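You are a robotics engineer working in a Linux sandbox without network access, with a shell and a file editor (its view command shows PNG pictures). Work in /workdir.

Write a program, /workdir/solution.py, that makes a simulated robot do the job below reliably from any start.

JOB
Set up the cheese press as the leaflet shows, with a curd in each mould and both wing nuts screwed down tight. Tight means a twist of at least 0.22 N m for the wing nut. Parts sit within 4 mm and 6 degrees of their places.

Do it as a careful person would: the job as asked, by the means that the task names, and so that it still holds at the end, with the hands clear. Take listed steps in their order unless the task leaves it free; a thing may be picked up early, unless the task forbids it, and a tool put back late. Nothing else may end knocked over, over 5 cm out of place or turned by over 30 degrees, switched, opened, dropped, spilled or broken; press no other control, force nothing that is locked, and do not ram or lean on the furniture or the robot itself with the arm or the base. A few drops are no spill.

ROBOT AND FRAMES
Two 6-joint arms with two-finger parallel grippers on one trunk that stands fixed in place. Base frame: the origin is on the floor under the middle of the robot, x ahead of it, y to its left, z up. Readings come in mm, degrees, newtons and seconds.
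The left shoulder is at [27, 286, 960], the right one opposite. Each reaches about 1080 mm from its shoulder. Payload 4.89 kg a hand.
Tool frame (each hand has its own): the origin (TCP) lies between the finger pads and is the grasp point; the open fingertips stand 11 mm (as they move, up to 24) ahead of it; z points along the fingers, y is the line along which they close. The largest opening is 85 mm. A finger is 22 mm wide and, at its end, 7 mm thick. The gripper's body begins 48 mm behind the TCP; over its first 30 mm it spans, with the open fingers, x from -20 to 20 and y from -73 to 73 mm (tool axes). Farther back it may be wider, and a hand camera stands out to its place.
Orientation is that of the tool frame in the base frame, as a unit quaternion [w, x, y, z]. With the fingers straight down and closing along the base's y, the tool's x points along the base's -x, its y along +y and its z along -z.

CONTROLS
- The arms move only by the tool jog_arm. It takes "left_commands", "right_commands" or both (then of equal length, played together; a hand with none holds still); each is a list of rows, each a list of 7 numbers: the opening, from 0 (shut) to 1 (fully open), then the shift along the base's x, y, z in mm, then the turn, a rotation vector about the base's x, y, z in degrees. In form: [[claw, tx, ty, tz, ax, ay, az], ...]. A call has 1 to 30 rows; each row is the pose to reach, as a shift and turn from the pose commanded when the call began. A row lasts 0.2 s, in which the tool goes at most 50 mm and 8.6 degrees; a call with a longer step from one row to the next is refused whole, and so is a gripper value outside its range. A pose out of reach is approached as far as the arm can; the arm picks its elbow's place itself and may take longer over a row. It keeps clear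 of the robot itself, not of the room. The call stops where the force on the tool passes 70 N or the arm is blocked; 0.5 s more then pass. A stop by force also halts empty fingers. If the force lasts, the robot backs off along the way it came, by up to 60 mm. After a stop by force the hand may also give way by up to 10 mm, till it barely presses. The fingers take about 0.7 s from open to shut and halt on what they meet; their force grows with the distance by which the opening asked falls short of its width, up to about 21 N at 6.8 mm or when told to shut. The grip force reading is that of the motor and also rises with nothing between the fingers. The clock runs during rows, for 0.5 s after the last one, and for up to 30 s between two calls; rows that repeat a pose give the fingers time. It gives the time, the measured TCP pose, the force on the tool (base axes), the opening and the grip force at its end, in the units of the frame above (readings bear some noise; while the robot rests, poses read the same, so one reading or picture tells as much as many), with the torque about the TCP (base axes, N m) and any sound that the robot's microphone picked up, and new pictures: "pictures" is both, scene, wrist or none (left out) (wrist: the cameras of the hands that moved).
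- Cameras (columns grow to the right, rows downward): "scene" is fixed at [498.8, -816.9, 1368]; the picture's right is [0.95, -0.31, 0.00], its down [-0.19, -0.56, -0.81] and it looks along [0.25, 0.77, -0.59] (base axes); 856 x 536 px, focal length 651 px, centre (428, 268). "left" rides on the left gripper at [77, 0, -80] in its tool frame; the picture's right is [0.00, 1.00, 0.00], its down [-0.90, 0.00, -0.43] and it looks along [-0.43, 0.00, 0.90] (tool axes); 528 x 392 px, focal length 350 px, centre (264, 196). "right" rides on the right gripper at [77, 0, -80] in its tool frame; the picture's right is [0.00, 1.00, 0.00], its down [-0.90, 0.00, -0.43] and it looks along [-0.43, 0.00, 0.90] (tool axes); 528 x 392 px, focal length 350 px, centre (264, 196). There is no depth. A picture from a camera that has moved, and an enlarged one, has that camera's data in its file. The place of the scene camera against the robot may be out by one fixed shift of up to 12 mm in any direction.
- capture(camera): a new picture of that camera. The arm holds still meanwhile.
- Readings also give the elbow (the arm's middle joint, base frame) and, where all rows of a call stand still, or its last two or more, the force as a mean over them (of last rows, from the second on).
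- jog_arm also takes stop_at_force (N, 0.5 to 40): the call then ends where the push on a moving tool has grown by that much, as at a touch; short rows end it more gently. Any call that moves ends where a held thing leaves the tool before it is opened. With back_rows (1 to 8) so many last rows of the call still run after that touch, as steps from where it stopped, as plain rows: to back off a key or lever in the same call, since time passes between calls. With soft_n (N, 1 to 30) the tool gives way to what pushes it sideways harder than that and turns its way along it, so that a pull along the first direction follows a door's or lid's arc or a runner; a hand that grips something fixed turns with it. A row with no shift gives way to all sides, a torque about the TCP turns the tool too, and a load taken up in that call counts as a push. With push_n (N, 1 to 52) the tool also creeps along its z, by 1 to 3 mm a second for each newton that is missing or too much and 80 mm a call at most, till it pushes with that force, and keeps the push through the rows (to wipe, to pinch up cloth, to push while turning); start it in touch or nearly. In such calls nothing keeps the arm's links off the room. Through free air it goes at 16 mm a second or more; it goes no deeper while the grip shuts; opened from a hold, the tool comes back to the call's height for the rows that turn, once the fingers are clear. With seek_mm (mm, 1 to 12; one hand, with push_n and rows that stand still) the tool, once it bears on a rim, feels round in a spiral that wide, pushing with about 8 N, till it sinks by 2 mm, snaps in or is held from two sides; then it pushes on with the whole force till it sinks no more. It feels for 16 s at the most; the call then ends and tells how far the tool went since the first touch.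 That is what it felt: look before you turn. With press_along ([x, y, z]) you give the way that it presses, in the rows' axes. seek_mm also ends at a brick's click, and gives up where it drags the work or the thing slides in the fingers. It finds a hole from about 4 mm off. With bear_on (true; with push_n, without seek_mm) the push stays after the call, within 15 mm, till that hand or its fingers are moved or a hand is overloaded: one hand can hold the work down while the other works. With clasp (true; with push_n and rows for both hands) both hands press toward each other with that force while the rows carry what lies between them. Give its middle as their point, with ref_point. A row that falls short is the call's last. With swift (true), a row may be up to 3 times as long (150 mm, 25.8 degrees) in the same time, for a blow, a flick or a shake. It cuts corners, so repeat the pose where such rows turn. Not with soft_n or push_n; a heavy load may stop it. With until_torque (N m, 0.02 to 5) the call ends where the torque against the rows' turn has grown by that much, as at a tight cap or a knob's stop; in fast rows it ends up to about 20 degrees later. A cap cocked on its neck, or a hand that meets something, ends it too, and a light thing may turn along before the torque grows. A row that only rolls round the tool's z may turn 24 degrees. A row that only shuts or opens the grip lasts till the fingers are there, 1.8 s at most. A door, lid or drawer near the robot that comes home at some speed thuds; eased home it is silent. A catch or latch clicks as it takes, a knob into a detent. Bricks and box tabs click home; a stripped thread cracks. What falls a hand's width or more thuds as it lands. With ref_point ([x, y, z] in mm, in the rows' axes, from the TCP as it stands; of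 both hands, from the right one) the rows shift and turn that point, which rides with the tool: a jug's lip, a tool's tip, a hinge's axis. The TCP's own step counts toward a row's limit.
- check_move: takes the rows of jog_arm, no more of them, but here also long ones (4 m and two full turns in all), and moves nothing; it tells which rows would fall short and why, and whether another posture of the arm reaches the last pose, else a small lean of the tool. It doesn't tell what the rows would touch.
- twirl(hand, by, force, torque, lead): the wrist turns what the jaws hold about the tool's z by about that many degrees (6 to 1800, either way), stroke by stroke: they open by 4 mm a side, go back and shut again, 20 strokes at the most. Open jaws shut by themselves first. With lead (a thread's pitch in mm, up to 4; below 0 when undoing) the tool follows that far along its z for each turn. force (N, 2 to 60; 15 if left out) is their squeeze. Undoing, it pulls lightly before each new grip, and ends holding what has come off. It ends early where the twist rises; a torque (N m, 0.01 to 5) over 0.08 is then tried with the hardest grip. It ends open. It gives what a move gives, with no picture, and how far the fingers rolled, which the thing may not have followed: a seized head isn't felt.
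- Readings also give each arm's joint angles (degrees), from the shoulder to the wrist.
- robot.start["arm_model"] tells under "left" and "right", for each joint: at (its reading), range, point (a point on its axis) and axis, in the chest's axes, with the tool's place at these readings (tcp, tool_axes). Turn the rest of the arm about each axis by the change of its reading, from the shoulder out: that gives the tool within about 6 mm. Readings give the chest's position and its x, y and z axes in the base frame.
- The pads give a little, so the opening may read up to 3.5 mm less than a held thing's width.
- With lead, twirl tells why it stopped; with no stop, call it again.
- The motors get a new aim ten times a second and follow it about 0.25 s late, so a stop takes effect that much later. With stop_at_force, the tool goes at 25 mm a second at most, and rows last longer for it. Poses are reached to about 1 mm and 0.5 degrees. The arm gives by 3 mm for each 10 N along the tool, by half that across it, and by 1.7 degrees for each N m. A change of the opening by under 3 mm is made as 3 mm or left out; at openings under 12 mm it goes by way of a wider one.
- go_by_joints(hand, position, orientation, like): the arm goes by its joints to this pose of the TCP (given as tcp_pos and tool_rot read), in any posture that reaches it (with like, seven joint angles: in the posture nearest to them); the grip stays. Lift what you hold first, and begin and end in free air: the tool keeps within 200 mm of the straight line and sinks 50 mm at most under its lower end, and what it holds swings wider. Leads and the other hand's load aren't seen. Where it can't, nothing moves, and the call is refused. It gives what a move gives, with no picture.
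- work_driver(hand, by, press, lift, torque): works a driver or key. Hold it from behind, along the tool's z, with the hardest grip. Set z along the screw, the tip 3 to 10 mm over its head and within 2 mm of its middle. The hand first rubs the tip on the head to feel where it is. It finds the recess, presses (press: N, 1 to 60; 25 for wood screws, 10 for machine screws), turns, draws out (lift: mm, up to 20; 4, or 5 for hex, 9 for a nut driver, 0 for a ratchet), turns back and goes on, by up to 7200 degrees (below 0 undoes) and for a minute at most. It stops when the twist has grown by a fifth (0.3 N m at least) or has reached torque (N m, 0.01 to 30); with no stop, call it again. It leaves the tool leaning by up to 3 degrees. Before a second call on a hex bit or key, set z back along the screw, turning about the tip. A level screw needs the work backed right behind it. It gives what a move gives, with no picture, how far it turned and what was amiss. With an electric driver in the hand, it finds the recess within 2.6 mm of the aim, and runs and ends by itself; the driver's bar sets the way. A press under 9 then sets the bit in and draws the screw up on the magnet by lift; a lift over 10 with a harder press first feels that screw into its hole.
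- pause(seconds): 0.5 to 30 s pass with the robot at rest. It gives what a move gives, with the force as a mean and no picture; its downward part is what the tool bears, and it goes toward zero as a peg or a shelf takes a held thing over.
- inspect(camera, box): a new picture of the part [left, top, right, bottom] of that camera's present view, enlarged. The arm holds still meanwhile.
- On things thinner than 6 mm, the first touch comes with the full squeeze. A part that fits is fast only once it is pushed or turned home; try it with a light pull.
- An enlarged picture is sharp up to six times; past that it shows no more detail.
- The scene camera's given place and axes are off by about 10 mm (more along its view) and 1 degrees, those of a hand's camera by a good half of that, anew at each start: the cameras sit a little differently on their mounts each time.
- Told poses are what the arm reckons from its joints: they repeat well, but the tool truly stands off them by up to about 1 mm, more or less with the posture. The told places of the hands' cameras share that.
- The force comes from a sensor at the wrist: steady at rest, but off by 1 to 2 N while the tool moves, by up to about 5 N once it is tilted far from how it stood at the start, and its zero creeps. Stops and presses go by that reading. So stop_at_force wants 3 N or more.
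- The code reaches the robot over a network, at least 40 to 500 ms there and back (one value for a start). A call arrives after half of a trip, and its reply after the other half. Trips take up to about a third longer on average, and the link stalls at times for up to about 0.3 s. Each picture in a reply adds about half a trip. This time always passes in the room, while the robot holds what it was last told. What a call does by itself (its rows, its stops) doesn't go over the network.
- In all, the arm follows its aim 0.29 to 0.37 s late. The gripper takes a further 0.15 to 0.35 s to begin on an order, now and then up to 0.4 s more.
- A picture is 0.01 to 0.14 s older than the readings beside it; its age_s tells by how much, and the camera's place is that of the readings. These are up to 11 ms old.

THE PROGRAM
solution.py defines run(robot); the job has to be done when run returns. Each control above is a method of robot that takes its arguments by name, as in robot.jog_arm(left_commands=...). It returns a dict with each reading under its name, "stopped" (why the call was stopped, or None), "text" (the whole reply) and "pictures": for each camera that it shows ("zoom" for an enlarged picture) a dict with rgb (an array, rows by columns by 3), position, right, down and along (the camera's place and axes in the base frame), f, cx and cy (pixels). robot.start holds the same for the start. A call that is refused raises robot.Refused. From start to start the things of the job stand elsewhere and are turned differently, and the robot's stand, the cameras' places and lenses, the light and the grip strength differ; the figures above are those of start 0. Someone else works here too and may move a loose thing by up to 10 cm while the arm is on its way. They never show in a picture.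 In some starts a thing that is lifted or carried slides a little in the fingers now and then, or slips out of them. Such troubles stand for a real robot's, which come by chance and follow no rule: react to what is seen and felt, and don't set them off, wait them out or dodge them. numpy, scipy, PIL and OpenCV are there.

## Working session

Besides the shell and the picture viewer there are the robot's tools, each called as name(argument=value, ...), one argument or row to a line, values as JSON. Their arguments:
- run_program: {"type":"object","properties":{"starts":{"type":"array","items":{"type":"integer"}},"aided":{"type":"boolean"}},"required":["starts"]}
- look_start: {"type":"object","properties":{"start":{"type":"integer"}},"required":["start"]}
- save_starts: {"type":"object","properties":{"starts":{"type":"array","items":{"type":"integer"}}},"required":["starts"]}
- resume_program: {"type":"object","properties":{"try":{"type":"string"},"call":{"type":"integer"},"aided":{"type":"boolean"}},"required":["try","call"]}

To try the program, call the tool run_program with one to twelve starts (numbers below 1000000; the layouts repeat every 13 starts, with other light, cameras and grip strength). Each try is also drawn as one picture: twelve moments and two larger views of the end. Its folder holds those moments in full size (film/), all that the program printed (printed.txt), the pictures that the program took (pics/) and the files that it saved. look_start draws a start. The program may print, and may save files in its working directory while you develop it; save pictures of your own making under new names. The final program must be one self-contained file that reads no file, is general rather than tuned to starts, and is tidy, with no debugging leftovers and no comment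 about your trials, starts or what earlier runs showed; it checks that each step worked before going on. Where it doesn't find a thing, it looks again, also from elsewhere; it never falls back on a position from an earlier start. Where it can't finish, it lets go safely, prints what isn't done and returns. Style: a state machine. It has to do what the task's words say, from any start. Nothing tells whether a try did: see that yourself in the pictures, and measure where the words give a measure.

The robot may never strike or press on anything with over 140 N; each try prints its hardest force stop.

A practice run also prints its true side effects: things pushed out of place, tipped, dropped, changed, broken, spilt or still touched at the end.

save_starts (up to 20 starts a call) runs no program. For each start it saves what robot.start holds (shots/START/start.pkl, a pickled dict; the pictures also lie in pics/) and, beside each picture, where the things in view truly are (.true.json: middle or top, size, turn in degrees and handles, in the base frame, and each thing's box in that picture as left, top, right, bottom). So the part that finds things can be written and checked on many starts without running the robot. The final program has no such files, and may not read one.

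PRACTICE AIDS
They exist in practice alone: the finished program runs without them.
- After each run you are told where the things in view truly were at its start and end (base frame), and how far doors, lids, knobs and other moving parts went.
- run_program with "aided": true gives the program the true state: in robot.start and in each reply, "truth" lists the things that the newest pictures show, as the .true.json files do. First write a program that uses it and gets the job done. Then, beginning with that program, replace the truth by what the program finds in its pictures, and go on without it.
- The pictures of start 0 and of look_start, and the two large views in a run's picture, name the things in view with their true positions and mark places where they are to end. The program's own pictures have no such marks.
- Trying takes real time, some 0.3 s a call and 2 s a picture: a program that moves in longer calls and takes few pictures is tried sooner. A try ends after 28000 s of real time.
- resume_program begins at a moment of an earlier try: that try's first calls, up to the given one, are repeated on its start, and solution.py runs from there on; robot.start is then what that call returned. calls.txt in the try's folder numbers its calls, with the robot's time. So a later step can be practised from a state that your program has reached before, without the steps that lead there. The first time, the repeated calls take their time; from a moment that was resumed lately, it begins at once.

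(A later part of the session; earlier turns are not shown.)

```bash
cd /workdir/dev; cat f_plan.py
```

```text
# ---------------------------------------------------------------- planning

LINK_RADIUS = 68.0
BACK_OFF = 45.0
ROUTE_MARGIN = 20.0
TALLEST_PART = 75.0
DRAG_LENGTHS = (20.0, 35.0, 55.0)
TIPPING_OPENING = 24.0


class Trouble(Exception):
    """A step did not work out."""


def lean_of(tools):
    return 180 - tilt(tools)


def backed(tools, by):
    return shifted(tools, -by * tools[..., :3, 2])


def lowest_point(tools, balls):
    return np.min(apply(tools, balls[:, :3])[..., 2] - balls[:, 3], axis=-1)


def clearance(arm, tools, balls, solids):
    """For each tool pose, the least gap between the solids and the balls and links that ride with it, up to 40."""
    centres = np.concatenate([apply(tools, balls[:, :3]), arm.kinematics.solve(tools)[2]], axis=1)
    radii = np.r_[balls[:, 3], np.full(centres.shape[1] - len(balls), LINK_RADIUS)]
    out = np.full(len(tools), 40.0)
    for solid in solids:
        near = solid.distance(tools[:, :3, 3])[:, None] - np.linalg.norm(centres[:1] - tools[0, :3, 3], axis=2) - radii
        some = near.min(0) < 40
        if some.any():
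            out = np.minimum(out, np.min(solid.distance(centres[:, some]) - radii[some], axis=1))
    return out


def rate(arm, tools, others, balls, solids):
    """What it costs to have the hand at each of the tools, inf where it can't be there or at the poses in others."""
    spare = np.min([arm.kinematics.spare(t) for t in [tools] + others], axis=0)
    gap = np.where(spare > 4, 40.0, -1.0)
    for poses in [tools] + others:
        left = gap > 0
        if left.any():
            gap[left] = np.minimum(gap[left], clearance(arm, poses[left], balls, solids))
    return np.where(gap > 0, np.maximum(30 - spare, 0) / 15 + np.maximum(6 - gap, 0) / 6, np.inf)


class Grasp:
    """One way to take a thing: the tool pose, the thing's pose in the tool frame, and the fingers' openings."""

    def __init__(self, arm, tool, held, width, opening, cost, family):
        self.arm, self.tool, self.held, self.as_taken = arm, tool, held, held
        self.width, self.opening, self.cost, self.family = width, opening, cost, family
        self.at_ground, self.release = family[0] == "wing tips", None

    @property
    def holds(self):
        arm = self.arm
        return arm.width > max(self.width - 6, 3) and (arm.squeeze > 1.2 or arm.width > arm.asked + 0.6)

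    @property
    def rights_it(self):
        """Whether the thing is let go on its foot."""
        return tilt(self.release @ self.held) < 45

    @property
    def balls(self):
        return hand_balls(self.opening, self.width)


def pinch_options(thing, pinch):
    """Tool poses for a pinch, also a little askew, with the held poses, costs and family of each, and the width."""
    spin, option, askew = grid(range(len(thing.kind.spins)), range(len(pinch.tools)), (0, -6, 6, -12, 12)).T
    option = option.astype(int)
    local = thing.kind.spins[spin.astype(int)] @ pinch.tools[option]
    point = pose(position=apply(inverse(pinch.tools[option]), pinch.point))
    tools = thing.place @ local @ point @ pose(turn(askew[:, None] * X)) @ inverse(point)
    costs = pinch.costs[option] + np.abs(askew) / 3 + np.abs(tools[:, 2, 1]) * 3
    return tools, inverse(local), costs, option, pinch.width


def wing_tip_options(scene, nut):
    """The same for a nut that rests on both its wing tips: the jaws shut level, just over the ground."""
    upper_face = 1.6 * np.sign(nut.place[2, 1])
    tips = apply(nut.place, [(x, upper_face, z) for x in (-WING_SPAN / 2, WING_SPAN / 2) for z in (16, 18)])
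    width = np.linalg.norm((tips[2] - tips[0])[:2]) + 0.5
    side, lean, aside = grid((-90, 90), np.arange(-50, 51, 5), np.arange(-9, 10, 1.5)).T
    tools = hand_pose(apply(nut.place, (0, 0, 18)), heading(nut.place[:3, 0]) + side)
    tools = tools @ pose(turn(lean[:, None] * Y)) @ pose(position=aside[:, None] * X - pad_tip(width) * Z)
    tools = shifted(tools, (scene.ground(tips).max() + 0.2 - lowest_point(tools, hand_balls(width)))[:, None] * Z)
    on_pad = apply(inverse(tools), tips)
    margin = np.minimum(pad_tip(width) - on_pad[..., 2], 10.5 - np.abs(on_pad[..., 0])).min(1)
    costs = np.where(margin > 0.8, 2 * np.maximum(4 - margin, 0) + np.abs(aside) / 10, np.inf)
    return tools, inverse(tools) @ nut.place, costs, lean + 4 * side, width


def grasps(scene, arm, thing):
    """The cheapest feasible grasp of each family; grasps of one family hold the thing alike."""
    batches = {number: pinch_options(thing, pinch) for number, pinch in enumerate(thing.kind.pinches)}
    if thing.kind is NUT and 108 < tilt(thing.place) < 135 and abs(thing.place[2, 0]) < 0.2:
        batches["wing tips"] = wing_tip_options(scene, thing)
    others, own, best = scene.obstacles([thing]), thing.solids(), {}
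    for name, (tools, helds, costs, families, width) in batches.items():
        likely = (lean_of(tools) < 66) & (np.abs(tools[:, 2, 1]) < 0.55) & np.isfinite(costs)
        tools, helds, costs, families = tools[likely], helds[likely], costs[likely], families[likely]
        for room, extra in ((7.0, 0.0), (3.5, 1.5)) if likely.any() else ():
            opening = width + 2 * room
            balls, way_in = hand_balls(opening, width), [backed(tools, d) for d in (15, 30, BACK_OFF)]
            ways = way_in + [shifted(tools, 40 * Z), shifted(way_in[2], 50 * Z)]
            total = costs + extra + lean_of(tools) / 25 + rate(arm, tools, ways, balls, others)
            for k in np.argsort(total)[:np.isfinite(total).sum()]:
                family = name, families[k]
                if family not in best or total[k] < best[family].cost:
                    if clearance(arm, tools[k:k + 1], balls, own)[0] > 0:
                        best[family] = Grasp(arm, tools[k], helds[k], width, opening, total[k], family)
    return list(best.values())


def best_placing(scene, grasp, thing, goals, costs=0.0, rise=25.0, most_lean=66.0, floor=-np.inf, most_drop=10.0):
    """The cheapest of the goals for a held thing, as cost and tool pose. The fingertips stay above floor, even if
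    the thing has to drop a little."""
    tools = goals @ inverse(grasp.held)
    lowest = apply(tools, grasp.balls[:, :3])[..., 2].min(1)
    drop = np.maximum(floor - lowest, 0)
    likely = (lean_of(tools) < most_lean) & (drop < most_drop)
    if not likely.any():
        return np.inf, None
    tools, costs = shifted(tools, np.outer(drop, Z))[likely], (costs + 5 * drop / most_drop)[likely]
    ways = [shifted(tools, h * Z) for h in (rise / 2, rise + 5)] + [backed(tools, d) for d in (20, BACK_OFF)]
    total = costs + lean_of(tools) / 20 + rate(grasp.arm, tools, ways, grasp.balls, scene.obstacles([thing]))
    return total.min(), tools[np.argmin(total)]


def free_spots(scene, arms, thing, reserved):
    """A few places on the board with room round them, with their costs."""
    kind = thing.kind
    xs, ys = (np.arange(-half, half + 1, 15.0) for half in BOARD_HALF - min(kind.radius, 40) - 12)
    spots = apply(scene.board.place, grid(xs, ys, [BOARD_THICKNESS]))
    room = np.min([solid.distance(spots + h * Z) for h in (5, 25)
                   for solid in scene.solids([thing]) + scene.board.solids() + reserved], axis=0) - kind.radius
    reach = np.min([arm.kinematics.spare(arm.facing(spots + 100 * Z)) for arm in arms], axis=0)
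    costs = np.maximum(70 - room, 0) / 15 + np.linalg.norm(spots - thing.middle, axis=1) / 150
    costs += np.maximum(60 - reach, 0) / 20
    costs[(room < 12) | (reach < 0)] = np.inf
    chosen = []
    while len(chosen) < 6 and np.isfinite(costs.min()):
        chosen.append((spots[np.argmin(costs)], costs.min()))
        costs[np.linalg.norm(spots - chosen[-1][0], axis=1) < 40] = np.inf
    return chosen


def ways_to_set_down(kind, grasp):
    """The turns in which a held thing may be let go, with their costs. Upright or nearly so is best."""
    if kind.round and abs(grasp.held[1, 2]) > 0.9:
        return [(turn(90 * X) @ turn(roll * Z), 12.0) for roll in range(0, 360, 15)]
    closing = unit(grasp.held[1, :3] * (1, 1, 0))
    steepest = 32 if kind is NUT else 24 if kind.tumbled else 8
    ways = [(turn(pitch * closing), abs(pitch) / 8) for pitch in range(-steepest, steepest + 1, 8)]
    if kind is NUT:
        ways += [(turn(pitch * X) @ turn(roll * Z), 20 + abs(abs(roll) - 22) / 10) for pitch in (-90, 90)
                 for roll in (0, -22, 22, -50, 50)]
    elif kind.tumbled:
        ways += [(turn(pitch * closing), 12.0) for pitch in (-90, 90)]
    return ways


def best_setting_down(scene, grasp, thing, spots):
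    """Where and how to put a held thing on the board, as cost and tool pose."""
    kind, goals, costs = thing.kind, [], []
    for rotation, way_cost in ways_to_set_down(kind, grasp):
        if lean_of(pose(rotation) @ inverse(grasp.held)) > 66:
            continue
        rotations = turn(np.arange(0.0, 360, 20)[:, None] * Z) @ rotation
        lift = -np.min(kind.hull @ rotation[2])
        for spot, spot_cost in spots:
            goals.append(pose(rotations, spot + lift * Z - (rotations @ kind.middle) * (1, 1, 0)))
            costs.append(spot_cost + way_cost + 2 * rotations[:, :, 2] @ unit(spot - grasp.arm.kinematics.root))
    if not goals:
        return np.inf, None
    floor = scene.table + BOARD_THICKNESS + 0.9 if kind is NUT else -np.inf
    return best_placing(scene, grasp, thing, np.concatenate(goals), np.concatenate(costs), floor=floor)


def room_for_turning(arm, points):
    """Solids that take in an arm whose upright hand turns right round at each of the points."""
    at = lambda point, solid: solid.moved(pose(position=point))
    hands = [at(point, rod(*size)) for point in points for size in ((70, -40, 300), (130, 30, 150))]
    return hands + [at(point, rod(90, -90, 90)) for point in arm.kinematics.solve(arm.facing(points))[2].reshape(-1, 3)]


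def touching_poses(arm, spots, leans, solids, way=np.zeros(3)):
    """Tool poses with the lowest part of the shut fingertips just over one of the spots, that spot for each, and what
    each costs if it then moves by way."""
    spot, yaw, side, lean = grid(range(len(spots)), np.arange(0, 360, 45), np.arange(0, 360, 30), leans).T
    spots, balls = spots[spot.astype(int)], hand_balls(0)
    tools = hand_pose((0, 0, 0), yaw, lean[:, None] * bearing(side))
    corners = apply(tools, grid((-11, 11), (-7.5, 7.5), [pad_tip(0)]))
    low = np.exp(corners[..., 2:].min(1, keepdims=True) - corners[..., 2:])
    tools = shifted(tools, spots + 7 * Z - np.sum(low * corners, 1) / low.sum(1))
    ways = [shifted(tools, way), backed(tools, BACK_OFF), shifted(backed(tools, BACK_OFF), 50 * Z)]
    return tools, spots, rate(arm, tools, ways, balls, solids) + lean / 50


def pressing_pose(scene, arm, keep_out):
    """A tool pose from which the shut fingers can bear on the base where it lies on the board, or None."""
    base = scene.all(BASE)[0]
    spots = apply(base.place, grid((-95, -50, 0, 50, 95), (-56, 56), [BASE_TOP]))
    tools, spots, costs = touching_poses(arm, spots, (25, 40, 55), scene.obstacles())
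    costs += np.abs(apply(inverse(base.place), spots)[:, 0]) / 100
    left = np.isfinite(costs) & within(scene.board.place, BOARD_HALF - 2, spots)
    gaps = np.zeros(len(tools))
    if left.any():
        gaps[left] = clearance(arm, tools[left], hand_balls(0), keep_out)
    costs += np.where(gaps > 0, (40 - gaps) / 20, np.inf)
    return tools[np.argmin(costs)] if np.isfinite(costs.min()) else None


def ways_to_drag(scene, arm, thing):
    """The shifts along which a thing can slide, first those that give it the most room."""
    kind, outline = thing.kind, apply(thing.place, thing.kind.hull)
    ways = np.vstack([length * bearing(np.arange(0, 360, 15)) for length in DRAG_LENGTHS])
    spots, solids = thing.middle + ways, scene.solids([thing]) + scene.board.solids()
    rings = scene.ground(spots[:, None] + (kind.radius + 12) * bearing(np.arange(0, 360, 10)))
    room = np.min([solid.distance(spots) for solid in solids], axis=0) - kind.radius
    costs = 10 * np.mean(rings != scene.ground(spots)[:, None], axis=1) + np.maximum(40 - room, 0) / 8
    costs += np.maximum(30 - arm.kinematics.spare(arm.facing(spots + 60 * Z)), 0) / 40
    costs += np.linalg.norm(ways, axis=1) / 25
    swept = outline + np.multiply.outer(np.linspace(0, 1, 6), ways)[:, :, None]
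    gaps = np.min([solid.distance(swept) for solid in solids] + [swept[..., 2] - scene.ground(swept)], axis=(0, 3))
    costs[(gaps.min(0) < np.minimum(gaps[0], 0) - 3) | scene.off_table(spots)] = np.inf
    return ways[np.argsort(costs)[:np.isfinite(costs).sum()]]


def dragging_pose(scene, arm, thing, way):
    """A tool pose from which the shut fingers can bear on a thing and draw it along the way, or None."""
    body = thing.solids()[0].surface(5) if thing.kind is NUT else apply(thing.place, thing.kind.hull)
    top = np.r_[(body.min(0) + body.max(0))[:2] / 2, body[:, 2].max()]
    tools, _, costs = touching_poses(arm, top[None], (0, 15, 30, 45), scene.obstacles([thing]), way - 5 * Z)
    return tools[np.argmin(costs)] if np.isfinite(costs.min()) else None


def on_wing_tips(scene, nut):
    """The pose that a nut which lies on its hub takes when its wings are pressed to the ground."""
    axis = unit(nut.place[:3, 2] * (1, 1, 0))
    across = np.cross(Z, axis)
    pivot = apply(nut.place, (0, 0, 11.5)) + 6 * nut.place[2, 0] * np.sign(nut.place[:3, 0] @ across) * across
    pivot[2] = scene.ground(pivot)
    return turned_about(pose(np.array([across, Z, axis]).T, pivot + 9.3 * Z - 11.5 * axis), 30 * across, pivot)


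def plan_tipping(scene, arm, nut):
    """Cost and tool pose for holding the wings of such a nut down, the fingers on both sides of its hub."""
    tipped = on_wing_tips(scene, nut)
    axis, on_wings = unit(tipped[:3, 2] * (1, 1, 0)), apply(tipped, (0, 1.7, 18))
    side, lean = grid((-90, 90), np.arange(-10, 51, 10)).T
    tools = hand_pose(on_wings, heading(tipped[:3, 0]) + side, -lean[:, None] * tipped[:3, 0])
    tools = shifted(backed(tools, pad_tip(TIPPING_OPENING)), 11 * turn(-lean[:, None] * tipped[:3, 0]) @ axis)
    ways = [shifted(tools, 12 * Z - 4.5 * axis), shifted(tools, 50 * Z), backed(tools, BACK_OFF)]
    costs = rate(arm, tools, ways, hand_balls(TIPPING_OPENING), scene.obstacles([nut])) + np.abs(lean - 10) / 25
    if np.ptp(scene.ground(apply(tipped, grid((-25, 0, 25), [0], (6, 30))))) > 1:
        costs += np.inf
    return costs.min(), tools[np.argmin(costs)]


def route(scene, arm, goal, balls, leave_out=(), step=35.0):
    """Tool poses that lead to goal: up, across no higher than what lies on the way demands, and down."""
    line = np.concatenate([arm.tool[None], arm.kinematics.between(arm.tool, goal, 15)])
    lifts = np.arange(0.0, max(scene.table + 400 - line[:, 2, 3].min(), 60), 15)
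    ladder = shifted(np.repeat(line[:, None], len(lifts), 1), lifts[:, None] * Z).reshape(-1, 4, 4)
    for _ in range(3):
        short = np.maximum(3 + arm.kinematics.overreach(ladder), 0)
        ladder = shifted(ladder, -short[:, None] * unit((ladder[:, :3, 3] - arm.kinematics.root) * (1, 1, 0)))
    gaps = clearance(arm, ladder, balls, scene.obstacles(leave_out)).reshape(len(line), -1)
    ladder = ladder.reshape(len(line), -1, 4, 4)
    under_way = np.minimum(apart(line, line[0]), apart(line, goal)) > 60
    over_parts = lowest_point(ladder[under_way], balls) - scene.table - TALLEST_PART
    gaps[under_way] = np.minimum(gaps[under_way], over_parts + ROUTE_MARGIN)
    tight = gaps < np.minimum(ROUTE_MARGIN, gaps[:, -1:] - 0.1)
    if gaps[:, -1].min() < 8:
        raise Trouble("no way to get the hand there")
    needed = np.where(tight.any(1), len(lifts) - np.argmax(tight[:, ::-1], axis=1), 0)
    heights = ndimage.maximum_filter1d(np.where(needed > 0, line[:, 2, 3] + lifts[needed], 0), 5, mode="nearest")
    heights = np.minimum(np.maximum.accumulate(heights), np.maximum.accumulate(heights[::-1])[::-1])
    for k in np.r_[1:len(line), len(line) - 2:-1:-1]:
        heights[k] = max(heights[k], heights[max(k - 1, 0):k + 2].max() - 20)
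    rungs = np.clip(np.ceil((heights - line[:, 2, 3] - 0.01) / 15), 0, len(lifts) - 1).astype(int)
    legs = [np.concatenate([line[:1], ladder[0, :rungs[0] + 1]]), ladder[np.arange(len(line)), rungs],
            np.concatenate([ladder[-1, rungs[-1]::-1], goal[None]])]
    rows = [thinned(arm, leg, step) for leg in legs if len(leg) > 2 or np.ptp(leg, axis=0).max() > 1e-6]
    return np.concatenate([np.concatenate([leg, leg[-1:]]) for leg in rows])[:-1]


def thinned(arm, poses, step):
    """The same way in rows that the arm accepts: short steps are merged where it runs straight, long ones split."""
    rows, last, angle = [], poses[0], min(step / 3, 8.0)
    for k in range(1, len(poses)):
        ahead = poses[min(k + 1, len(poses) - 1)]
        legs = poses[k, :3, 3] - last[:3, 3], ahead[:3, 3] - poses[k, :3, 3]
        swing = np.linalg.norm(turn_vector(ahead[:3, :3] @ last[:3, :3].T))
        bends = np.linalg.norm(legs[0]) + np.linalg.norm(legs[1]) > np.linalg.norm(sum(legs)) + 2
        if k == len(poses) - 1 or np.linalg.norm(sum(legs)) > step or swing > angle - 0.5 or bends:
            rows.append(arm.kinematics.between(last, poses[k], step, angle))
            last = poses[k]
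    return np.concatenate(rows)


def viewpoint(scene, arm, target, distance, unlike=()):
    """A tool pose from which the camera sees the target, from another side than the directions in unlike."""
    yaw, lean, extra = grid(np.arange(0, 360, 20), (0, 10, 20, 30), (0, 50, 100)).T
    outward = unit((target - arm.kinematics.root) * (1, 1, 0))
    tools = hand_pose((0, 0, 0), yaw, lean[:, None] * np.cross(outward, Z))
    sight = tools[:, :3, :3] @ MOUNT[:3, 2]
    tools = shifted(tools, target - apply(tools, MOUNT[:3, 3]) - (distance + extra[:, None]) * sight)
    balls = hand_balls(85) + (0, 0, 0, 15)
    swing = np.abs(arm.kinematics.solve(tools)[1] - arm.kinematics.solve(arm.tool)[1])
    costs = rate(arm, tools, [], balls, scene.obstacles()) + lean / 30 + extra / 50 + swing / 120
    for other in unlike:
        costs += np.maximum(45 - np.degrees(np.arccos(np.clip(sight @ other, -1, 1))), 0) / 6
    for k in np.argsort(costs)[:min(np.isfinite(costs).sum(), 30)]:
        front = target - 45 * sight[k]
        costs[k] += 4 * hidden(front[None], apply(tools[k], MOUNT[:3, 3]), scene.solids(), 5.0)[0]
    return costs.min(), tools[np.argmin(costs)]


def base_sites(scene, post_arm, pocket_arm):
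    """Poses for the base, its present one first, and for each the cost: inf where the arms can't work on it."""
    x, y, yaw = grid(np.arange(-160, 161, 10), np.arange(-120, 61, 10), np.arange(-60, 61, 15)).T
    places = scene.board.place @ pose(turn(yaw[:, None] * Z), np.c_[x, y, np.full(len(x), BOARD_THICKNESS)])
    base = scene.all(BASE)[0]
    places = np.concatenate([base.place[None], places])

    def reach(arm, x, z):
        return np.min([arm.kinematics.spare(arm.facing(apply(places, (k * x, 0, z)))) for k in (-1, 1)], axis=0)

    posts, pockets = reach(post_arm, POST_X, POST_TOP + 50), reach(pocket_arm, POCKET_X, 150)
    corners = apply(inverse(scene.board.place) @ places, grid(*np.outer(BASE_HALF, (-1, 1)), [0]))
    overhang = np.maximum(np.abs(corners[..., :2]) - BOARD_HALF, 0).max((1, 2))
    costs = np.maximum(40 - posts, 0) / 10 + np.maximum(25 - pockets, 0) / 15
    costs += overhang / 10 + apart(places, base.place) / 150
    return places, np.where((posts > 8) & (pockets > -25) & (overhang < 35), costs, np.inf)


def gaps_to_base(places, points):
    """For each pose of the base, the least level gap between its slab and the points."""
    beyond = np.abs(apply(inverse(places), points)[..., :2]) - BASE_HALF
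    return np.linalg.norm(np.maximum(beyond, 0), axis=2).min(1)
```

```bash
cd /workdir/dev; cat g_arm.py; cat x_dbg.py; cat c_kind.py
```

```text
# ---------------------------------------------------------------- an arm

FULL_OPENING = 85.0


class Arm:
    """One arm with its gripper and camera."""

    def __init__(self, robot, side):
        self.robot, self.side, self.sign = robot, side, 1 if side == "left" else -1
        self.kinematics, self.camera = Kinematics(robot.start, side), Camera()
        self.home = hand_pose(self.kinematics.root + (360, self.sign * 10, 130))
        self.asked = FULL_OPENING
        self.lens = robot.start["pictures"][side]
        self.note(robot.start)
        self.camera.note_mount(self.tool, self.lens)

    def note(self, reply):
        w, x, y, z = reply[self.side + "_tool_rot"]
        self.tool = pose(Rotation.from_quat([x, y, z, w]).as_matrix(), reply[self.side + "_tcp_pos"])
        self.width, self.squeeze = reply[self.side + "_width"], reply[self.side + "_finger_force"]
        self.force, self.torque = np.array(reply[self.side + "_ft_force"]), np.array(reply[self.side + "_wrist_torque"])

    def facing(self, points):
        """Upright tool poses at the points, with the wrist in the middle of its range."""
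        return hand_pose(points, heading(points - self.kinematics.root))

    def play(self, poses, **options):
        """Moves through the poses. Returns why that ended early, or None."""
        for first in range(0, len(poses), 30):
            part = poses[first:first + 30]
            rows = np.c_[np.full(len(part), self.asked / FULL_OPENING), part[:, :3, 3] - self.tool[:3, 3],
                         turn_vector(part[:, :3, :3] @ self.tool[:3, :3].T)]
            reply = self.robot.jog_arm(**{self.side + "_commands": rows.round(3).tolist()}, **options)
            self.note(reply)
            if reply["stopped"]:
                return reply["stopped"]
        return None

    @property
    def parked(self):
        return self.miss(self.home) < 20

    def miss(self, goal):
        """How far the tool is from a pose, a degree counting as 2 mm."""
        swing = turn_vector(goal[:3, :3] @ self.tool[:3, :3].T)
        return np.linalg.norm(np.r_[goal[:3, 3] - self.tool[:3, 3], 2 * swing])

    def follow(self, poses):
        """Moves through free air and makes sure that the tool arrives."""
        goal = poses[-1]
        stopped = self.play(np.concatenate([poses, goal[None]]))
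        if not stopped and self.miss(goal) > 2.5:
            stopped = self.play(self.kinematics.between(self.tool, goal, 10))
        if stopped or self.miss(goal) > 8:
            raise Trouble(f"the {self.side} hand did not arrive ({stopped})")

    def move(self, goal, step=15.0):
        self.follow(self.kinematics.between(self.tool, goal, step))

    def feel(self, goal, force, slow=5.0):
        """Moves straight to goal, the last stretch slowly, until it meets that force. Returns the way left, or None."""
        way = goal[:3, 3] - self.tool[:3, 3]
        near = shifted(goal, -unit(way) * min(slow, np.linalg.norm(way)))
        legs = self.kinematics.between(self.tool, near, 4.5), self.kinematics.between(near, goal, 1.2)
        if self.play(np.concatenate(legs), stop_at_force=force):
            return float((goal[:3, 3] - self.tool[:3, 3]) @ unit(way))
        return None

    def press(self, poses, force, **options):
        """Moves through the poses while it bears down with that force."""
        self.play(poses, push_n=force, press_along=[0, 0, -1], **options)

    def wrist_roll(self, tool=None):
        return float(self.kinematics.solve(self.tool if tool is None else tool)[1])

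    def roll(self, angle, rate, sink=0.0, **options):
        """Turns the upright hand about its own axis, clockwise from above, sinking as it goes."""
        count = int(np.ceil(abs(angle) / rate))
        if not count:
            return None
        share = np.arange(1, count + 1)[:, None] / count
        return self.play(shifted(self.tool @ pose(turn(share * angle * Z)), -share * sink * Z), **options)

    def set_fingers(self, opening):
        self.asked = float(np.clip(opening, 0, FULL_OPENING))
        self.play(self.tool[None])

    def grip_softly(self, width):
        """Shuts the fingers on a soft thing, a little farther each time, until they just hold it."""
        for bite in (2.0, 2.7, 3.4):
            self.set_fingers(width + 5)
            self.set_fingers(width - bite)
            if self.squeeze > 2.3:
                break

    def look(self):
        picture = self.robot.capture(camera=self.side)["pictures"][self.side]
        self.camera.note_mount(self.tool, picture)
        return View(picture, self.camera, self.width)

    def zoom(self, points, border=12.0):
        """An enlarged picture that holds the points."""
        local = apply(inverse(self.tool @ self.camera.mount @ self.camera.fix), points)
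        depth, middle = np.maximum(local[:, 2:], 20), np.array([self.lens["cx"], self.lens["cy"]])
        pixels, pad = middle + self.lens["f"] * local[:, :2] / depth, self.lens["f"] * border / depth
        low, high = np.clip((pixels - pad).min(0), 0, 2 * middle - 60), np.clip((pixels + pad).max(0), 60, 2 * middle)
        box = np.r_[low, np.maximum(high, low + 40)]
        reply = self.robot.inspect(camera=self.side, box=[int(round(v)) for v in box])
        return View(reply["pictures"]["zoom"], self.camera, self.width)


# ---- development only
import pickle, time, traceback, os
np.set_printoptions(precision=1, suppress=True, linewidth=200)
_log = open('log.txt', 'w'); _print = print; _S = dict(n=0, calls=0, t=0, truth=[], job=None)
def log(*a): _print('[%d %.0fs]' % (_S['calls'], _S['t']), *a, file=_log, flush=True)
def print(*a): log('**', *a)
def _draw(view, shape, place, tag, blockers=()):
    im = view.rgb.copy()
    for u in view.outline(shape, place, blockers)[1]: cv2.circle(im, tuple(np.round(u * 16).astype(int)), 16, (255, 0, 255), -1, cv2.LINE_AA, 4)
    _S['n'] += 1; os.makedirs('ov', exist_ok=True); cv2.putText(im, '%d %s' % (_S['n'], tag), (4, 14), 0, .5, (0, 255, 0))
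    cv2.imwrite('ov/%03d.jpg' % _S['n'], im[..., ::-1]); return _S['n']
_KN = {'base': 'press base', 'pan': 'pan', 'mould': 'mould', 'curd': 'curd', 'follower': 'follower', 'wooden bar': 'wooden', 'spring': 'spring', 'red bar': 'red', 'wing nut': 'nut', 'leaflet': 'leaflet'}
def _err(thing):
    T = [t for t in _S['truth'] if _KN.get(thing.kind.name, '?') in t['name']]
    if not T: return ''
    t = min(T, key=lambda t: np.linalg.norm(t['centre'] - thing.middle)); return 'ERR %s tilt %s' % (thing.middle - t['centre'], t['tilt'])
class _Robot:
    def __init__(s, r): s.r = r; s.start = r.start; s.Refused = r.Refused
    def __getattr__(s, k):
        def f(**kw):
            out = getattr(s.r, k)(**kw); _S['calls'] += 1; _S['t'] = out.get('t', _S['t'])
            if out.get('truth'): _S['truth'] = out['truth']
            _S['ff'] = {h: out.get(h + '_finger_force') for h in ('left', 'right')}
            if _S['calls'] > OPT.get('stop', 1e9): raise KeyError('stop')
            if OPT.get('watch') and k == 'jog_arm':
                T = s.r.capture(camera='scene').get('truth', [])
                h = 'left' if 'left_commands' in kw else 'right'
                log('   watch', out[h + '_tcp_pos'], [(t['name'][-8:], np.array(t['centre']), t.get('turn')) for t in T if OPT['watch'] in t['name']])
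                if OPT.get('rows'): log(np.array(kw[h + '_commands']))
            extra = [l[:160] for l in out['text'].split('\n') if ('sound' in l or 'heard' in l or 'microphone' in l)]
            if (out.get('stopped') and 'as much as was asked' not in out['stopped']) or extra:
                h = 'left' if 'left_commands' in kw else 'right'
                log('   stop:', str(out['stopped'])[:90], out.get(h + '_ft_force'), 'w', out.get(h + '_width'), extra or '')
            return out
        return f
_refit = Scene.refit
def refit(self, thing, views, slack=None, spread=12.0):
    out = _refit(self, thing, views, slack, spread); kind = thing.kind
    n = _draw(views[-1], kind.shape, out.place, '%s %.2f' % (kind.name, out.score), self.solids([thing]))
    log('   fit#%d' % n, kind.name, '%.2f/%.2f' % (out.score, out.support), 'moved', out.middle - thing.middle, '%.1f' % kind.turned(thing.place, out.place), 'tilt %.1f' % tilt(out.place), 'z %.1f' % (out.place[2, 3] - self.table - 12), _err(out))
    return out
Scene.refit = refit
_pin = Scene.pin_down
def pin_down(self, thing, views):
    out = _pin(self, thing, views); kind = thing.kind
    if kind is not BASE:
        n = _draw(views[-1], kind.shape, out.place, 'pin %s %.2f' % (kind.name, out.score), self.solids([thing]))
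        log('   pin#%d' % n, kind.name, '%.2f/%.2f' % (out.score, out.support), 'moved', out.middle - thing.middle, '%.1f' % kind.turned(thing.place, out.place), 'tilt %.1f' % tilt(out.place), 'z %.1f' % (out.place[2, 3] - self.table - 12), _err(out))
    return out
Scene.pin_down = pin_down
_fih = fit_in_hand
def fit_in_hand(kind, view, held, width):
    best, slid = _fih(kind, view, held, width); k = 11 if kind is PAN else 7; a = _S['fits'][-k - 1]; b = best if slid else max(_S['fits'][-k:], key=lambda f: f.support)
    T = [t for t in _S['truth'] if _KN.get(kind.name, '?') in t['name']]; T = T and min(T, key=lambda t: np.linalg.norm(t['centre'] - apply(best.place, kind.middle)))
    _S['held'] = _S.get('held', []) + [(_S['calls'], kind.name, held, width, view.camera.fix, view.camera.stretch, view.camera.mount, T, best.place)]; pickle.dump(_S['held'], open('held.pkl', 'wb'))
    n = _draw(view, kind.shape, best.place, 'held %.2f' % best.support)
    d = lambda f: '%.2f %s %s' % (f.support, apply(inverse(view.tool) @ f.place, kind.middle) - apply(held, kind.middle), turn_vector((inverse(view.tool) @ f.place)[:3, :3] @ held[:3, :3].T))
    log('   held#%d' % n, kind.name, d(a), 'SLID' if best is b else '|', d(b), _err(Thing(kind, best.place)))
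    return best, slid
_fit = fit
def fit(shape, guess, views, slack=FREE, reaches=(3.0, 2.0, 1.2, 0.8), blockers=(), axes=np.eye(3)):
    out = _fit(shape, guess, views, slack, reaches, blockers, axes); _S['fits'] = _S.get('fits', [])[-14:] + [out]
    if shape is POST.shape: log('   post#%d' % _draw(views[0], shape, out.place, 'post', blockers), '%.2f' % out.support, out.count, out.place[:3, 3] - guess[:3, 3])
    return out
_search = Scene.search
def search(self, kind, views, wanted, margin, thorough=False):
    t0 = time.process_time(); out = _search(self, kind, views, wanted, margin, thorough)
    log('   search', kind.name, wanted, 'T' * thorough, '%.0fs' % (time.process_time() - t0), [('%.2f' % t.score, t.middle.round().tolist(), round(float(tilt(t.place)))) for t in out])
    return out
Scene.search = search
_nm = Camera.note_mount
def note_mount(self, tool, picture):
    _nm(self, tool, picture); d = inverse(self.mount) @ self.told_mounts[-1]
    if np.abs(d[:3, 3]).max() > 1.2 or np.abs(turn_vector(d[:3, :3])).max() > 0.4: log('   mount off', d[:3, 3], turn_vector(d[:3, :3]), len(self.told_mounts))
Camera.note_mount = note_mount
_roll = Arm.roll
def roll(self, angle, rate, sink=0.0, **o):
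    b = self.tool; out = _roll(self, angle, rate, sink, **o)
    if self.asked < 30: log('   roll %.0f did %.1f' % (angle, wrap(heading(b[:3, 0]) - heading(self.tool[:3, 0]) - angle) + angle), 'z %.1f' % self.tool[2, 3], 'T %.2f %.2f %.2f' % tuple(self.torque), self.force, 'w', self.width)
    return out
Arm.roll = roll
_sf = Arm.set_fingers
def set_fingers(self, o):
    _sf(self, o)
    if not (_S['job'] and _S['job'].strokes): log('   fingers %.0f' % o, self.width, 'N', _S['ff'][self.side], 'Tz %.2f' % self.torque[2], self.force)
Arm.set_fingers = set_fingers
_feel = Arm.feel
def feel(self, goal, force, slow=5.0):
    out = _feel(self, goal, force, slow); log('   feel left', None if out is None else round(out, 1), self.force); return out
Arm.feel = feel
def _state(name):
    f = getattr(Job, name)
    def g(self, *a):
        if self.troubles + self.losses + self.reviews + self.drags > OPT.get('bad', 5) and name != 'finish': log('GIVE UP'); return self.finish
        if name == 'hold_base' and OPT.get('noscrew'): return self.finish
        if name == 'choose':
            r, S = self.robot, [x.robot for x in self.arms]
            self.robot = None
            for x in self.arms: x.robot = None
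            self.views = []
            class P(pickle.Pickler):
                def persistent_id(s, o):
                    if isinstance(o, Kind): return [k for k, v in globals().items() if v is o][0]
                def reducer_override(s, o):
                    if type(o).__name__ in ('Job', 'Arm', 'Scene', 'Thing', 'Seat', 'Camera', 'Kinematics', 'Grasp'): return (dict, ({'__cls': type(o).__name__},), None, None, iter(o.__dict__.items()))
                    return NotImplemented
            os.makedirs('st', exist_ok=True); P(open('st/%d.pkl' % (_S['calls']), 'wb')).dump(self)
            self.robot = r
            for x in self.arms: x.robot = r
        else: log(name.upper(), self.thing.kind.name if self.thing else '', self.thing.middle if self.thing else '')
        return f(self, *a)
    setattr(Job, name, g)
for _n in ('survey', 'review', 'look_nearby', 'look_in_seats', 'drag', 'tip_over', 'choose', 'locate', 'take', 'carry', 'stand_up', 'set_aside', 'check_set_down', 'fit_in', 'check_fitted', 'check_again', 'doubt_nut', 'hold_base', 'choose_nut', 'reach_nut', 'recover', 'finish'): _state(_n)
_print0 = print
def print(*a):
    if len(a) > 1 and isinstance(a[1], ValueError): log(traceback.format_exc())
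    _print0(*a)
_pp = pressing_pose
def pressing_pose(*a):
    t0 = time.time(); t = _pp(*a); log('   pressing', None if t is None else (t[:3, 3], t[:3, 2], t[:3, 0]), '%.1f s' % (time.time() - t0)); return t
_pg = Job.plan_grasp
def plan_grasp(self):
    g = _pg(self); g and log('   grasp', g.arm.side, 'lean %.0f cost %.1f' % (lean_of(g.tool), g.cost), g.tool[:3, 3], '%.1f %.1f' % (g.width, g.opening), g.family[0], 'release lean %.0f' % lean_of(g.release), g.release[:3, 3]); return g
Job.plan_grasp = plan_grasp
_carry = Job.carry
def carry(self):
    if OPT.get('hold'):
        for k in range(OPT['hold']):
            self.arm.note(self.robot.pause(seconds=10)); log('   hold', self.arm.width, _S['ff']); self.look_at_held()
    return _carry(self)
Job.carry = carry
def run(robot):
    t0 = time.time(); r = _Robot(robot)
    try:
        if RESUME:
            class U(pickle.Unpickler):
                def persistent_load(s, k): return globals()[k]
                def find_class(s, m, n): return (lambda *a: None) if n == 'getattr' else super().find_class(m, n)
            done = {}
            def back(o):
                if isinstance(o, (list, tuple)): return type(o)(back(x) for x in o)
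                if isinstance(o, dict) and '__cls' in o:
                    if id(o) not in done:
                        done[id(o)] = x = object.__new__(globals()[o['__cls']]); x.__dict__.update({k: back(v) for k, v in o.items() if k != '__cls'})
                    return done[id(o)]
                return o
            job = back(U(open('/workdir/runs/%s/st/%d.pkl' % RESUME, 'rb')).load()); job.robot = r; _S['calls'] = RESUME[1]
            for a in job.arms: a.robot = r
            job.survey = job.choose; job.scene.front = getattr(job.scene, 'front', -225)
            for a in job.arms: a.squeeze = 0; a.camera.stretch = getattr(a.camera, 'stretch', 0.0); a.camera.mount = getattr(a.camera, 'mount', MOUNT); a.camera.told_mounts = getattr(a.camera, 'told_mounts', [MOUNT] * 9)
            job.failed = getattr(job, 'failed', []); job.steps = 0; job.losses = getattr(job, 'losses', 0); job.drags = getattr(job, 'drags', 0); job.strokes = getattr(job, 'strokes', 0); job.holder = None
            for st in job.seats: st.snug = getattr(st, 'snug', False)
            for new, old in zip(seats_in_order(), job.seats if len(job.seats) == 13 else []): old.most_lean, old.free_fall = new.most_lean, new.free_fall
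            if len(job.seats) == 2:
                for old in job.seats: old.most_lean, old.free_fall = 22, 4
        else:
            job = Job(r)
            if OPT.get('only'): job.seats = job.seats[-2:]
        _S['job'] = job
        job.run()
        _print('placed', sum(bool(s.thing) for s in job.seats), 'tight', sum(s.tight for s in job.seats), 'troubles', job.troubles, 'reviews', job.reviews, 'losses', job.losses, 'drags', job.drags, 'failed', len(job.failed), 'handlings', job.handlings, 'real %.0f' % (time.time() - t0))
    except Exception:
        log(traceback.format_exc()); _print(traceback.format_exc()[-300:])


class Pinch:
    """A place where a thing can be gripped: the point between the pads, the width there, how far the fingertips may
    pass that point, the leans about the closing line, and the ways of that line as turns from the thing's y."""

    def __init__(self, point, width, depths, leans=(0,), turns=(0,), axis=Z, cost=0.0):
        self.point, self.width = np.array(point, float), width
        options = grid(depths, leans, turns)
        rotations = turn(options[:, 2:] * axis) @ turn(options[:, 1:2] * Y) @ DOWN
        self.tools = pose(rotations, self.point - (pad_tip(width) - options[:, :1]) * rotations[:, :, 2])
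        self.costs = cost + (max(depths) - options[:, 0]) / 3


def both_ways(low, high):
    leans = np.arange(low, high + 1, 10.0)
    return np.unique(np.r_[leans, -leans])


class Kind:
    """What is known of one sort of thing: its looks, where it can be gripped, and the ways it comes to rest. The
    common ones (lying) and the rare ones (tumbled) are pairs of a tilt and a roll about its own axis. Density is the
    share of its skin that shows its colour, where the ground shines through."""

    def __init__(self, name, shape, colour, count=1, pinches=(), yaw_step=None, lying=(), tumbled=(), tips=(),
                 blur=2.5, reversible=False, density=1.0):
        self.name, self.shape, self.colour, self.count, self.pinches = name, shape, colour, count, pinches
        self.yaw_step, self.lying, self.tumbled, self.tips = yaw_step, list(lying), list(tumbled), tips
        self.blur, self.reversible, self.density = blur, reversible, density
        self.round = yaw_step is None
        self.spins = pose(turn(np.arange(0.0, 360, 15 if self.round else 180)[:, None] * Z))
        self.surface = np.vstack([solid.surface(max(5.0, solid.half.max() / 12)) for solid in shape.solids])
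        convex = ConvexHull(self.surface)
        self.hull, self.faces = self.surface[convex.vertices], np.unique(convex.equations.round(4), axis=0)
        self.height = shape.points[:, 2].max()
        self.middle = np.array([0, 0, self.height / 2])
        self.radius = np.linalg.norm(shape.points[:, :2], axis=1).max()
        self.bar = name.endswith("bar")

    def turned(self, a, b):
        """The angle between two poses, as far as it shows."""
        vector = shortest_turn(a[:3, 2], b[:3, 2]) if self.round else turn_vector(b[:3, :3] @ a[:3, :3].T)
        return np.linalg.norm(vector)

    def rests(self, outward, thorough):
        """The turns in which it may be found; at the board's edge it may also be tipped outward."""
        yaws = np.zeros(1) if self.round else np.arange(0.0, 180, self.yaw_step)
        upright = turn(yaws[:, None] * Z)
        out = [upright] + [turn(tip * np.cross(Z, side)) @ upright for tip in self.tips for side in outward]
        headings = turn(np.arange(0.0, 360, 15)[:, None] * Z)
        out += [headings @ turn(lean * X) @ turn(roll * Z) for lean, roll in self.lying + thorough * self.tumbled]
        return np.concatenate(out)

    def balls(self, place):
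        """Small balls that cover it at a place."""
        cells = np.round(self.surface / max(8.0, self.radius / 9))
        points = self.surface[np.unique(cells, axis=0, return_index=True)[1]]
        return np.c_[apply(place, points), np.full(len(points), 2.0)]


PADS = pad_shape()
BOARD = Kind("board", board_shape(), "blue", yaw_step=2)
LEAFLET = Kind("leaflet", leaflet_shape(), "white", yaw_step=2, blur=5)
POST = Kind("post", post_shape(), "steel")
BASE = Kind("base", base_shape(), "wood", 1, [Pinch((POST_X, 0, 178), 8, [21], turns=(90, 270))], yaw_step=6, blur=5)
PAN = Kind("pan", pan_shape(), "white", 1,
           [Pinch((0, 0, 9.5), 9.6, (4.5, 3, 1.5, 0, -2, -4.5), both_ways(0, 50), [90]),
            Pinch((0, 0, 9), 59, (6, 3), cost=3)],
           yaw_step=7.5, tips=(10, 20), blur=3)
MOULD = Kind("mould", mould_shape(), "white", 2,
             [Pinch((0, 0, 46), 51, [10], both_ways(0, 30)), Pinch((0, 0, 32), 51, [9], both_ways(40, 140))],
             lying=[(90, 0)], tumbled=[(20, 0), (70, 0)], tips=[20], reversible=True)
CURD = Kind("curd", curd_shape(), "cream", 2,
            [Pinch((0, 0, 41), 42, [7], both_ways(0, 20)), Pinch((0, 0, 26), 42, [8], both_ways(30, 140))],
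            lying=[(90, 0)], tumbled=[(20, 0), (70, 0)], tips=[20], reversible=True)
FOLLOWER = Kind("follower", follower_shape(), "wood", 2,
                [Pinch((0, 0, 29), 22, (9, 6), both_ways(0, 90)),
                 Pinch((0, 0, 6.5), 43, (5, 3), both_ways(50, 180), cost=2)],
                tumbled=[(20, 0), (45, 0), (90, 0), (113, 0), (180, 0)], tips=(18, 30), blur=2)
WOODEN_BAR = Kind("wooden bar", bar_shape(36, 14), "pale wood", 1, [Pinch((-24, 0, 7), 36, (7, 4))], yaw_step=5, blur=4)
SPRING = Kind("spring", spring_shape(), "steel", 2,
              [Pinch((0, 0, 20), 19.4, (9, 5), both_ways(0, 30)),
               Pinch((0, 0, 16), 19.4, (6, 4, 2.5), both_ways(40, 140)),
               Pinch((0, 0, 15), 30, (6, 4, 2), turns=(90, -90), axis=X, cost=5)],
              lying=[(90, 0)], tumbled=[(30, 0), (65, 0)], blur=2, reversible=True, density=0.6)
RED_BAR = Kind("red bar", bar_shape(26, 12), "red", 1, [Pinch((-24, 0, 6), 26, (7, 4))], yaw_step=5, blur=4)
NUT = Kind("wing nut", nut_shape(), "brass", 2,
           [Pinch((0, 0, 18), WING_SPAN, (10, 6, 3.5), both_ways(0, 50), [90]),
            Pinch((0, 0, 7), 18.6, (4.5, 2), both_ways(0, 50), cost=2)]
           + [Pinch((11 * k, 0, 12), 24, depths, k * leans, (90, -90), X, cost) for k in (-1, 1) for depths, leans, cost
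              in (((5.5, 4), np.zeros(1), 2), ((5.5, 4), both_ways(10, 50), 4), ((9, 7), np.r_[60:81:10], 5))],
           yaw_step=15, lying=[(90, 0), (90, -22), (90, 22), (120, 0)], blur=2,
           tumbled=[(lean, roll) for lean in (65, 85, 105) for roll in (-50, -25, 0, 25, 50)] + [(180, 0)])
PARTS = (RED_BAR, WOODEN_BAR, PAN, MOULD, CURD, NUT, SPRING, FOLLOWER)


class Thing:
    """One thing of the job and where it was last seen."""

    def __init__(self, kind, place, score=1.0, support=1.0):
        self.kind, self.place, self.score, self.support = kind, place, score, support

    @property
    def middle(self):
        return apply(self.place, self.kind.middle)

    def solids(self):
        return [solid.moved(self.place) for solid in self.kind.shape.solids]

    def covers(self, points):
        """Whether points lie over or under a thing that takes up that part of the table."""
        if self.kind is BASE:
            return np.zeros(len(points), bool)
        outline = ConvexHull(apply(self.place, self.kind.hull)[:, :2]).equations
        return np.all(points[:, :2] @ outline[:, :2].T + outline[:, 2] < 2, axis=1)

    def encloses(self, points):
        """Whether points lie in the thing's body; that of the base is its slab."""
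        if self.kind is BASE:
            return self.solids()[0].distance(points) < 0
        return np.all(apply(inverse(self.place), points) @ self.kind.faces[:, :3].T + self.kind.faces[:, 3] < 0, axis=1)
```

```bash
cd /workdir/runs/034_start49; ls | head; awk -F'[[ ]' '$2>=310 && $2<=390' log.txt | cut -c1-220
```

```text
calls.txt
film
film.png
held.pkl
log.txt
ov
pics
printed.txt
solution.py
st
[312 648s]    search base 1  7s []
[312 648s]    fit#109 base 0.76/0.76 moved [-0.1 -0.1  0. ] 0.1 tilt 0.0 z 0.0 ERR [0.1 0.7 0.1] tilt 0
[312 648s]    search red bar 1  1s [('0.54', [850.0, -135.0, 756.0], 0)]
[312 648s]    search wing nut 2  2s [('0.73', [725.0, -206.0, 751.0], 89), ('0.67', [742.0, -292.0, 751.0], 89)]
[312 648s] LOCATE red bar [ 850.2 -134.5  756.1]
[316 665s]    fit#110 red bar 0.87/0.88 moved [-0.   2.3 -0.5] 4.4 tilt 4.2 z 7.6 ERR [0.2 0.8 0.7] tilt 4
[316 665s]    pin#111 red bar 0.87/0.88 moved [-0.   2.3 -0.5] 4.4 tilt 4.2 z 7.6 ERR [0.2 0.8 0.7] tilt 4
[316 665s] TAKE red bar [ 850.2 -132.2  755.7]
[316 665s]    grasp right lean 4 cost 0.8 [ 848.6 -107.2  771. ] 26.0 40.0 0 release lean 0 [745.1 -43.4 927.1]
[318 671s]    fit#112 red bar 0.93/0.96 moved [ 0.  -0.1  0.9] 0.2 tilt 4.0 z 8.4 ERR [0.2 0.7 1.5] tilt 4
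[318 671s]    fit#113 red bar 0.88/0.89 moved [ 0. -0.  0.] 0.0 tilt 4.2 z 7.6 ERR [0.2 0.8 0.7] tilt 4
[319 674s]    feel left None [-0.4 -0.1  0.2]
[320 676s]    fingers 0 25.9 N 33.6 Tz 0.02 [-0.4 -0.3  0.3]
[321 678s] CARRY red bar [ 850.2 -132.2  755.7]
[322 678s]    held#114 red bar 0.91 [-0.   0.  -0.2] [0.  0.4 0.1] | 0.91 [-0.1  0.  -0.3] [0.  0.4 0.1] ERR [0.  0.7 0.9] tilt 4
[323 684s] FIT_IN red bar [ 850.  -132.3  780.9]
[324 684s]    fit#115 base 0.00/0.97 moved [-0.  0. -0.] 0.0 tilt 0.0 z 0.0 ERR [0.1 0.7 0.1] tilt 0
[325 684s]    held#116 red bar 0.92 [0.  0.1 0. ] [0.  0.2 0. ] | 0.92 [0.1 0.  0.1] [0.  0.3 0.1] ERR [-0.4  0.2  0.2] tilt 2
[325 684s]    post#117 0.93 58 [ 0.1 -0.1  0. ]
[328 692s]    feel left 3.4 [-0.6  0.1  1. ]
[329 693s]    fingers 40 40.0 N 0.2 Tz 0.01 [-0.5 -0.1  0.2]
[330 695s] CHECK_FITTED red bar [745.1 -19.4 910.1]
[331 695s]    fit#118 red bar 0.92/0.95 moved [ 0.1  0.  -0. ] 0.1 tilt 0.0 z 162.0 ERR [0.2 0.6 0.1] tilt 0
[331 695s] CHECK_AGAIN red bar [745.1 -19.4 910.1]
[335 701s]    fit#119 red bar 0.91/0.92 moved [ 0.4 -0.1  0.1] 1.1 tilt 1.1 z 162.1 ERR [0.5 0.5 0.2] tilt 0
[335 701s]    pin#120 red bar 0.90/0.91 moved [ 0.3 -0.1  0.1] 0.1 tilt 0.0 z 162.1 ERR [0.4 0.5 0.2] tilt 0
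[336 701s]    fit#121 base 0.79/0.79 moved [0. 0. 0.] 0.0 tilt 0.0 z 0.0 ERR [0.1 0.7 0.1] tilt 0
[336 701s] LOCATE wing nut [ 725.  -206.2  751. ]
[340 710s]    fit#122 wing nut 0.77/0.79 moved [-0.   0.1  0.2] 1.7 tilt 89.9 z 9.1 ERR [-0.   0.8  0.2] tilt 90
[340 710s]    pin#123 wing nut 0.77/0.79 moved [-0.   0.1  0.2] 1.7 tilt 89.9 z 9.1 ERR [-0.   0.8  0.2] tilt 90
[340 710s] TAKE wing nut [ 725.  -206.2  751.2]
[340 710s]    grasp right lean 1 cost 4.0 [ 730.5 -215.2  773.5] 24.0 38.0 6 release lean 2 [ 726.4 -198.4  774.5]
[340 710s]    grasp right lean 5 cost 1.5 [ 736.1 -201.7  766.3] 42.5 56.5 wing tips release lean 25 [ 775.  -207.4  769.1]
[342 720s]    fit#124 wing nut 0.87/0.89 moved [-0.3 -0.1  0.2] 0.7 tilt 90.5 z 9.4 ERR [-0.3  0.7  0.4] tilt 90
[342 720s]    fit#125 wing nut 0.80/0.81 moved [-0.1 -0.   0.1] 0.6 tilt 89.9 z 9.2 ERR [-0.1  0.8  0.3] tilt 90
[343 724s]    feel left None [ 0.1  0.  -0.1]
[344 725s]    fingers 0 23.7 N 34.0 Tz 0.02 [-0.1 -0.4  0.4]
[345 727s] CARRY wing nut [ 724.9 -206.2  751.3]
[346 727s]    held#126 wing nut 0.88 [-0.2  0.8 -0.8] [-1.3  1.1  2.9] | 0.87 [-0.9  0.7  0.3] [-1.1 -0.   2.2] ERR [0.4 0.2 1.2] tilt 89
[346 727s] SET_ASIDE wing nut [ 725.4 -205.8  777.2]
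[349 735s]    held#127 wing nut 0.88 [-0.2  0.7 -0.6] [-1.2  2.8  2.8] | 0.88 [-1.4  0.7  0.7] [-1.1 -1.3  2.2] ERR [ 0.7 -0.5  0.6] tilt 90
[350 738s]    feel left 7.5 [0.3 0.4 0.9]
[351 739s]    fingers 38 38.4 N 0.1 Tz 0.00 [-0.2  0.1 -0.1]
[352 741s] CHECK_SET_DOWN wing nut [ 728.6 -207.7  750.9]
[354 743s]    fit#128 wing nut 0.12/0.22 moved [-0.6 -1.8  0. ] 3.5 tilt 89.5 z 9.2 ERR [ 7.  -0.5  0.4] tilt 90
[354 743s] ** The wing nut is not where it was.
[354 743s] LOOK_NEARBY wing nut [ 728.6 -207.7  751.4]
[360 753s]    search wing nut 1 T 2s [('0.72', [722.0, -209.0, 751.0], 89)]
[360 753s] LOCATE wing nut [ 721.6 -209.1  750.9]
[364 760s]    fit#129 wing nut 0.84/0.85 moved [-0.3 -0.2  0.3] 1.3 tilt 90.3 z 9.2 ERR [ 0.3 -0.2  0.2] tilt 90
[364 760s]    pin#130 wing nut 0.84/0.85 moved [-0.3 -0.2  0.3] 1.3 tilt 90.3 z 9.2 ERR [ 0.3 -0.2  0.2] tilt 90
[364 760s] TAKE wing nut [ 721.3 -209.2  751.2]
[364 760s]    grasp right lean 1 cost 4.0 [ 726.7 -200.3  773.5] 24.0 38.0 6 release lean 2 [ 726.4 -198.4  774.5]
[366 769s]    fit#131 wing nut 0.88/0.91 moved [ 0.3 -0.2  0.2] 0.6 tilt 90.8 z 9.5 ERR [ 0.5 -0.4  0.4] tilt 90
[366 769s]    fit#132 wing nut 0.83/0.84 moved [ 0.2 -0.1 -0.1] 0.4 tilt 90.1 z 9.1 ERR [ 0.4 -0.3  0.2] tilt 90
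[367 773s]    feel left None [0.1 0.5 0.4]
[368 774s]    fingers 0 23.7 N 34.1 Tz 0.00 [0.6 0.2 0.8]
[369 776s] CARRY wing nut [ 721.4 -209.3  751.2]
[370 776s]    held#133 wing nut 0.84 [-0.2  0.7 -0.8] [-1.3  2.2  3. ] | 0.87 [-1.6  0.6  0.5] [-1.1 -1.4  2.1] ERR [0.4 0.4 1.1] tilt 89
[370 776s] SET_ASIDE wing nut [ 720.4 -208.6  776.1]
[372 781s]    held#134 wing nut 0.87 [-0.3  0.7 -1. ] [-1.3  3.1  2.9] | 0.87 [-1.6  0.6  0.5] [-1.2 -1.   2.3] ERR [ 0.1 -0.6  0.2] tilt 89
[373 783s]    feel left 7.9 [0.1 0.7 2. ]
[374 785s]    fingers 38 38.1 N 0.1 Tz 0.00 [-0.1  0.3  0.2]
[375 786s] CHECK_SET_DOWN wing nut [ 728.9 -207.9  751.4]
[377 788s]    fit#135 wing nut 0.13/0.25 moved [ 1.2 -0.5 -0. ] 1.2 tilt 89.2 z 9.2 ERR [ 9.1 -1.4  0.5] tilt 90
[377 788s] ** The wing nut is not where it was.
[377 788s] LOOK_NEARBY wing nut [ 728.9 -207.9  751.5]
[383 798s]    search wing nut 1 T 2s [('0.73', [721.0, -207.0, 752.0], 89)]
[383 798s] LOCATE wing nut [ 721.4 -206.6  751.7]
[387 805s]    fit#136 wing nut 0.84/0.86 moved [-0.   0.2 -0.1] 2.3 tilt 89.9 z 9.5 ERR [0.4 0.6 0.6] tilt 90
[387 805s]    pin#137 wing nut 0.84/0.86 moved [-0.   0.2 -0.1] 2.3 tilt 89.9 z 9.5 ERR [0.4 0.6 0.6] tilt 90
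[387 805s] TAKE wing nut [ 721.4 -206.4  751.6]
[387 805s]    grasp right lean 1 cost 4.1 [ 725.7 -196.8  773.9] 24.0 38.0 6 release lean 2 [ 726.4 -198.4  774.5]
[389 814s]    fit#138 wing nut 0.87/0.89 moved [ 0.  -0.2 -0.1] 0.6 tilt 90.3 z 9.4 ERR [0.4 0.3 0.5] tilt 90
[389 814s]    fit#139 wing nut 0.84/0.86 moved [-0.  -0.1 -0.2] 0.1 tilt 89.9 z 9.3 ERR [0.4 0.5 0.4] tilt 90
[390 818s]    feel left None [-0.4  0.  -0.1]
```

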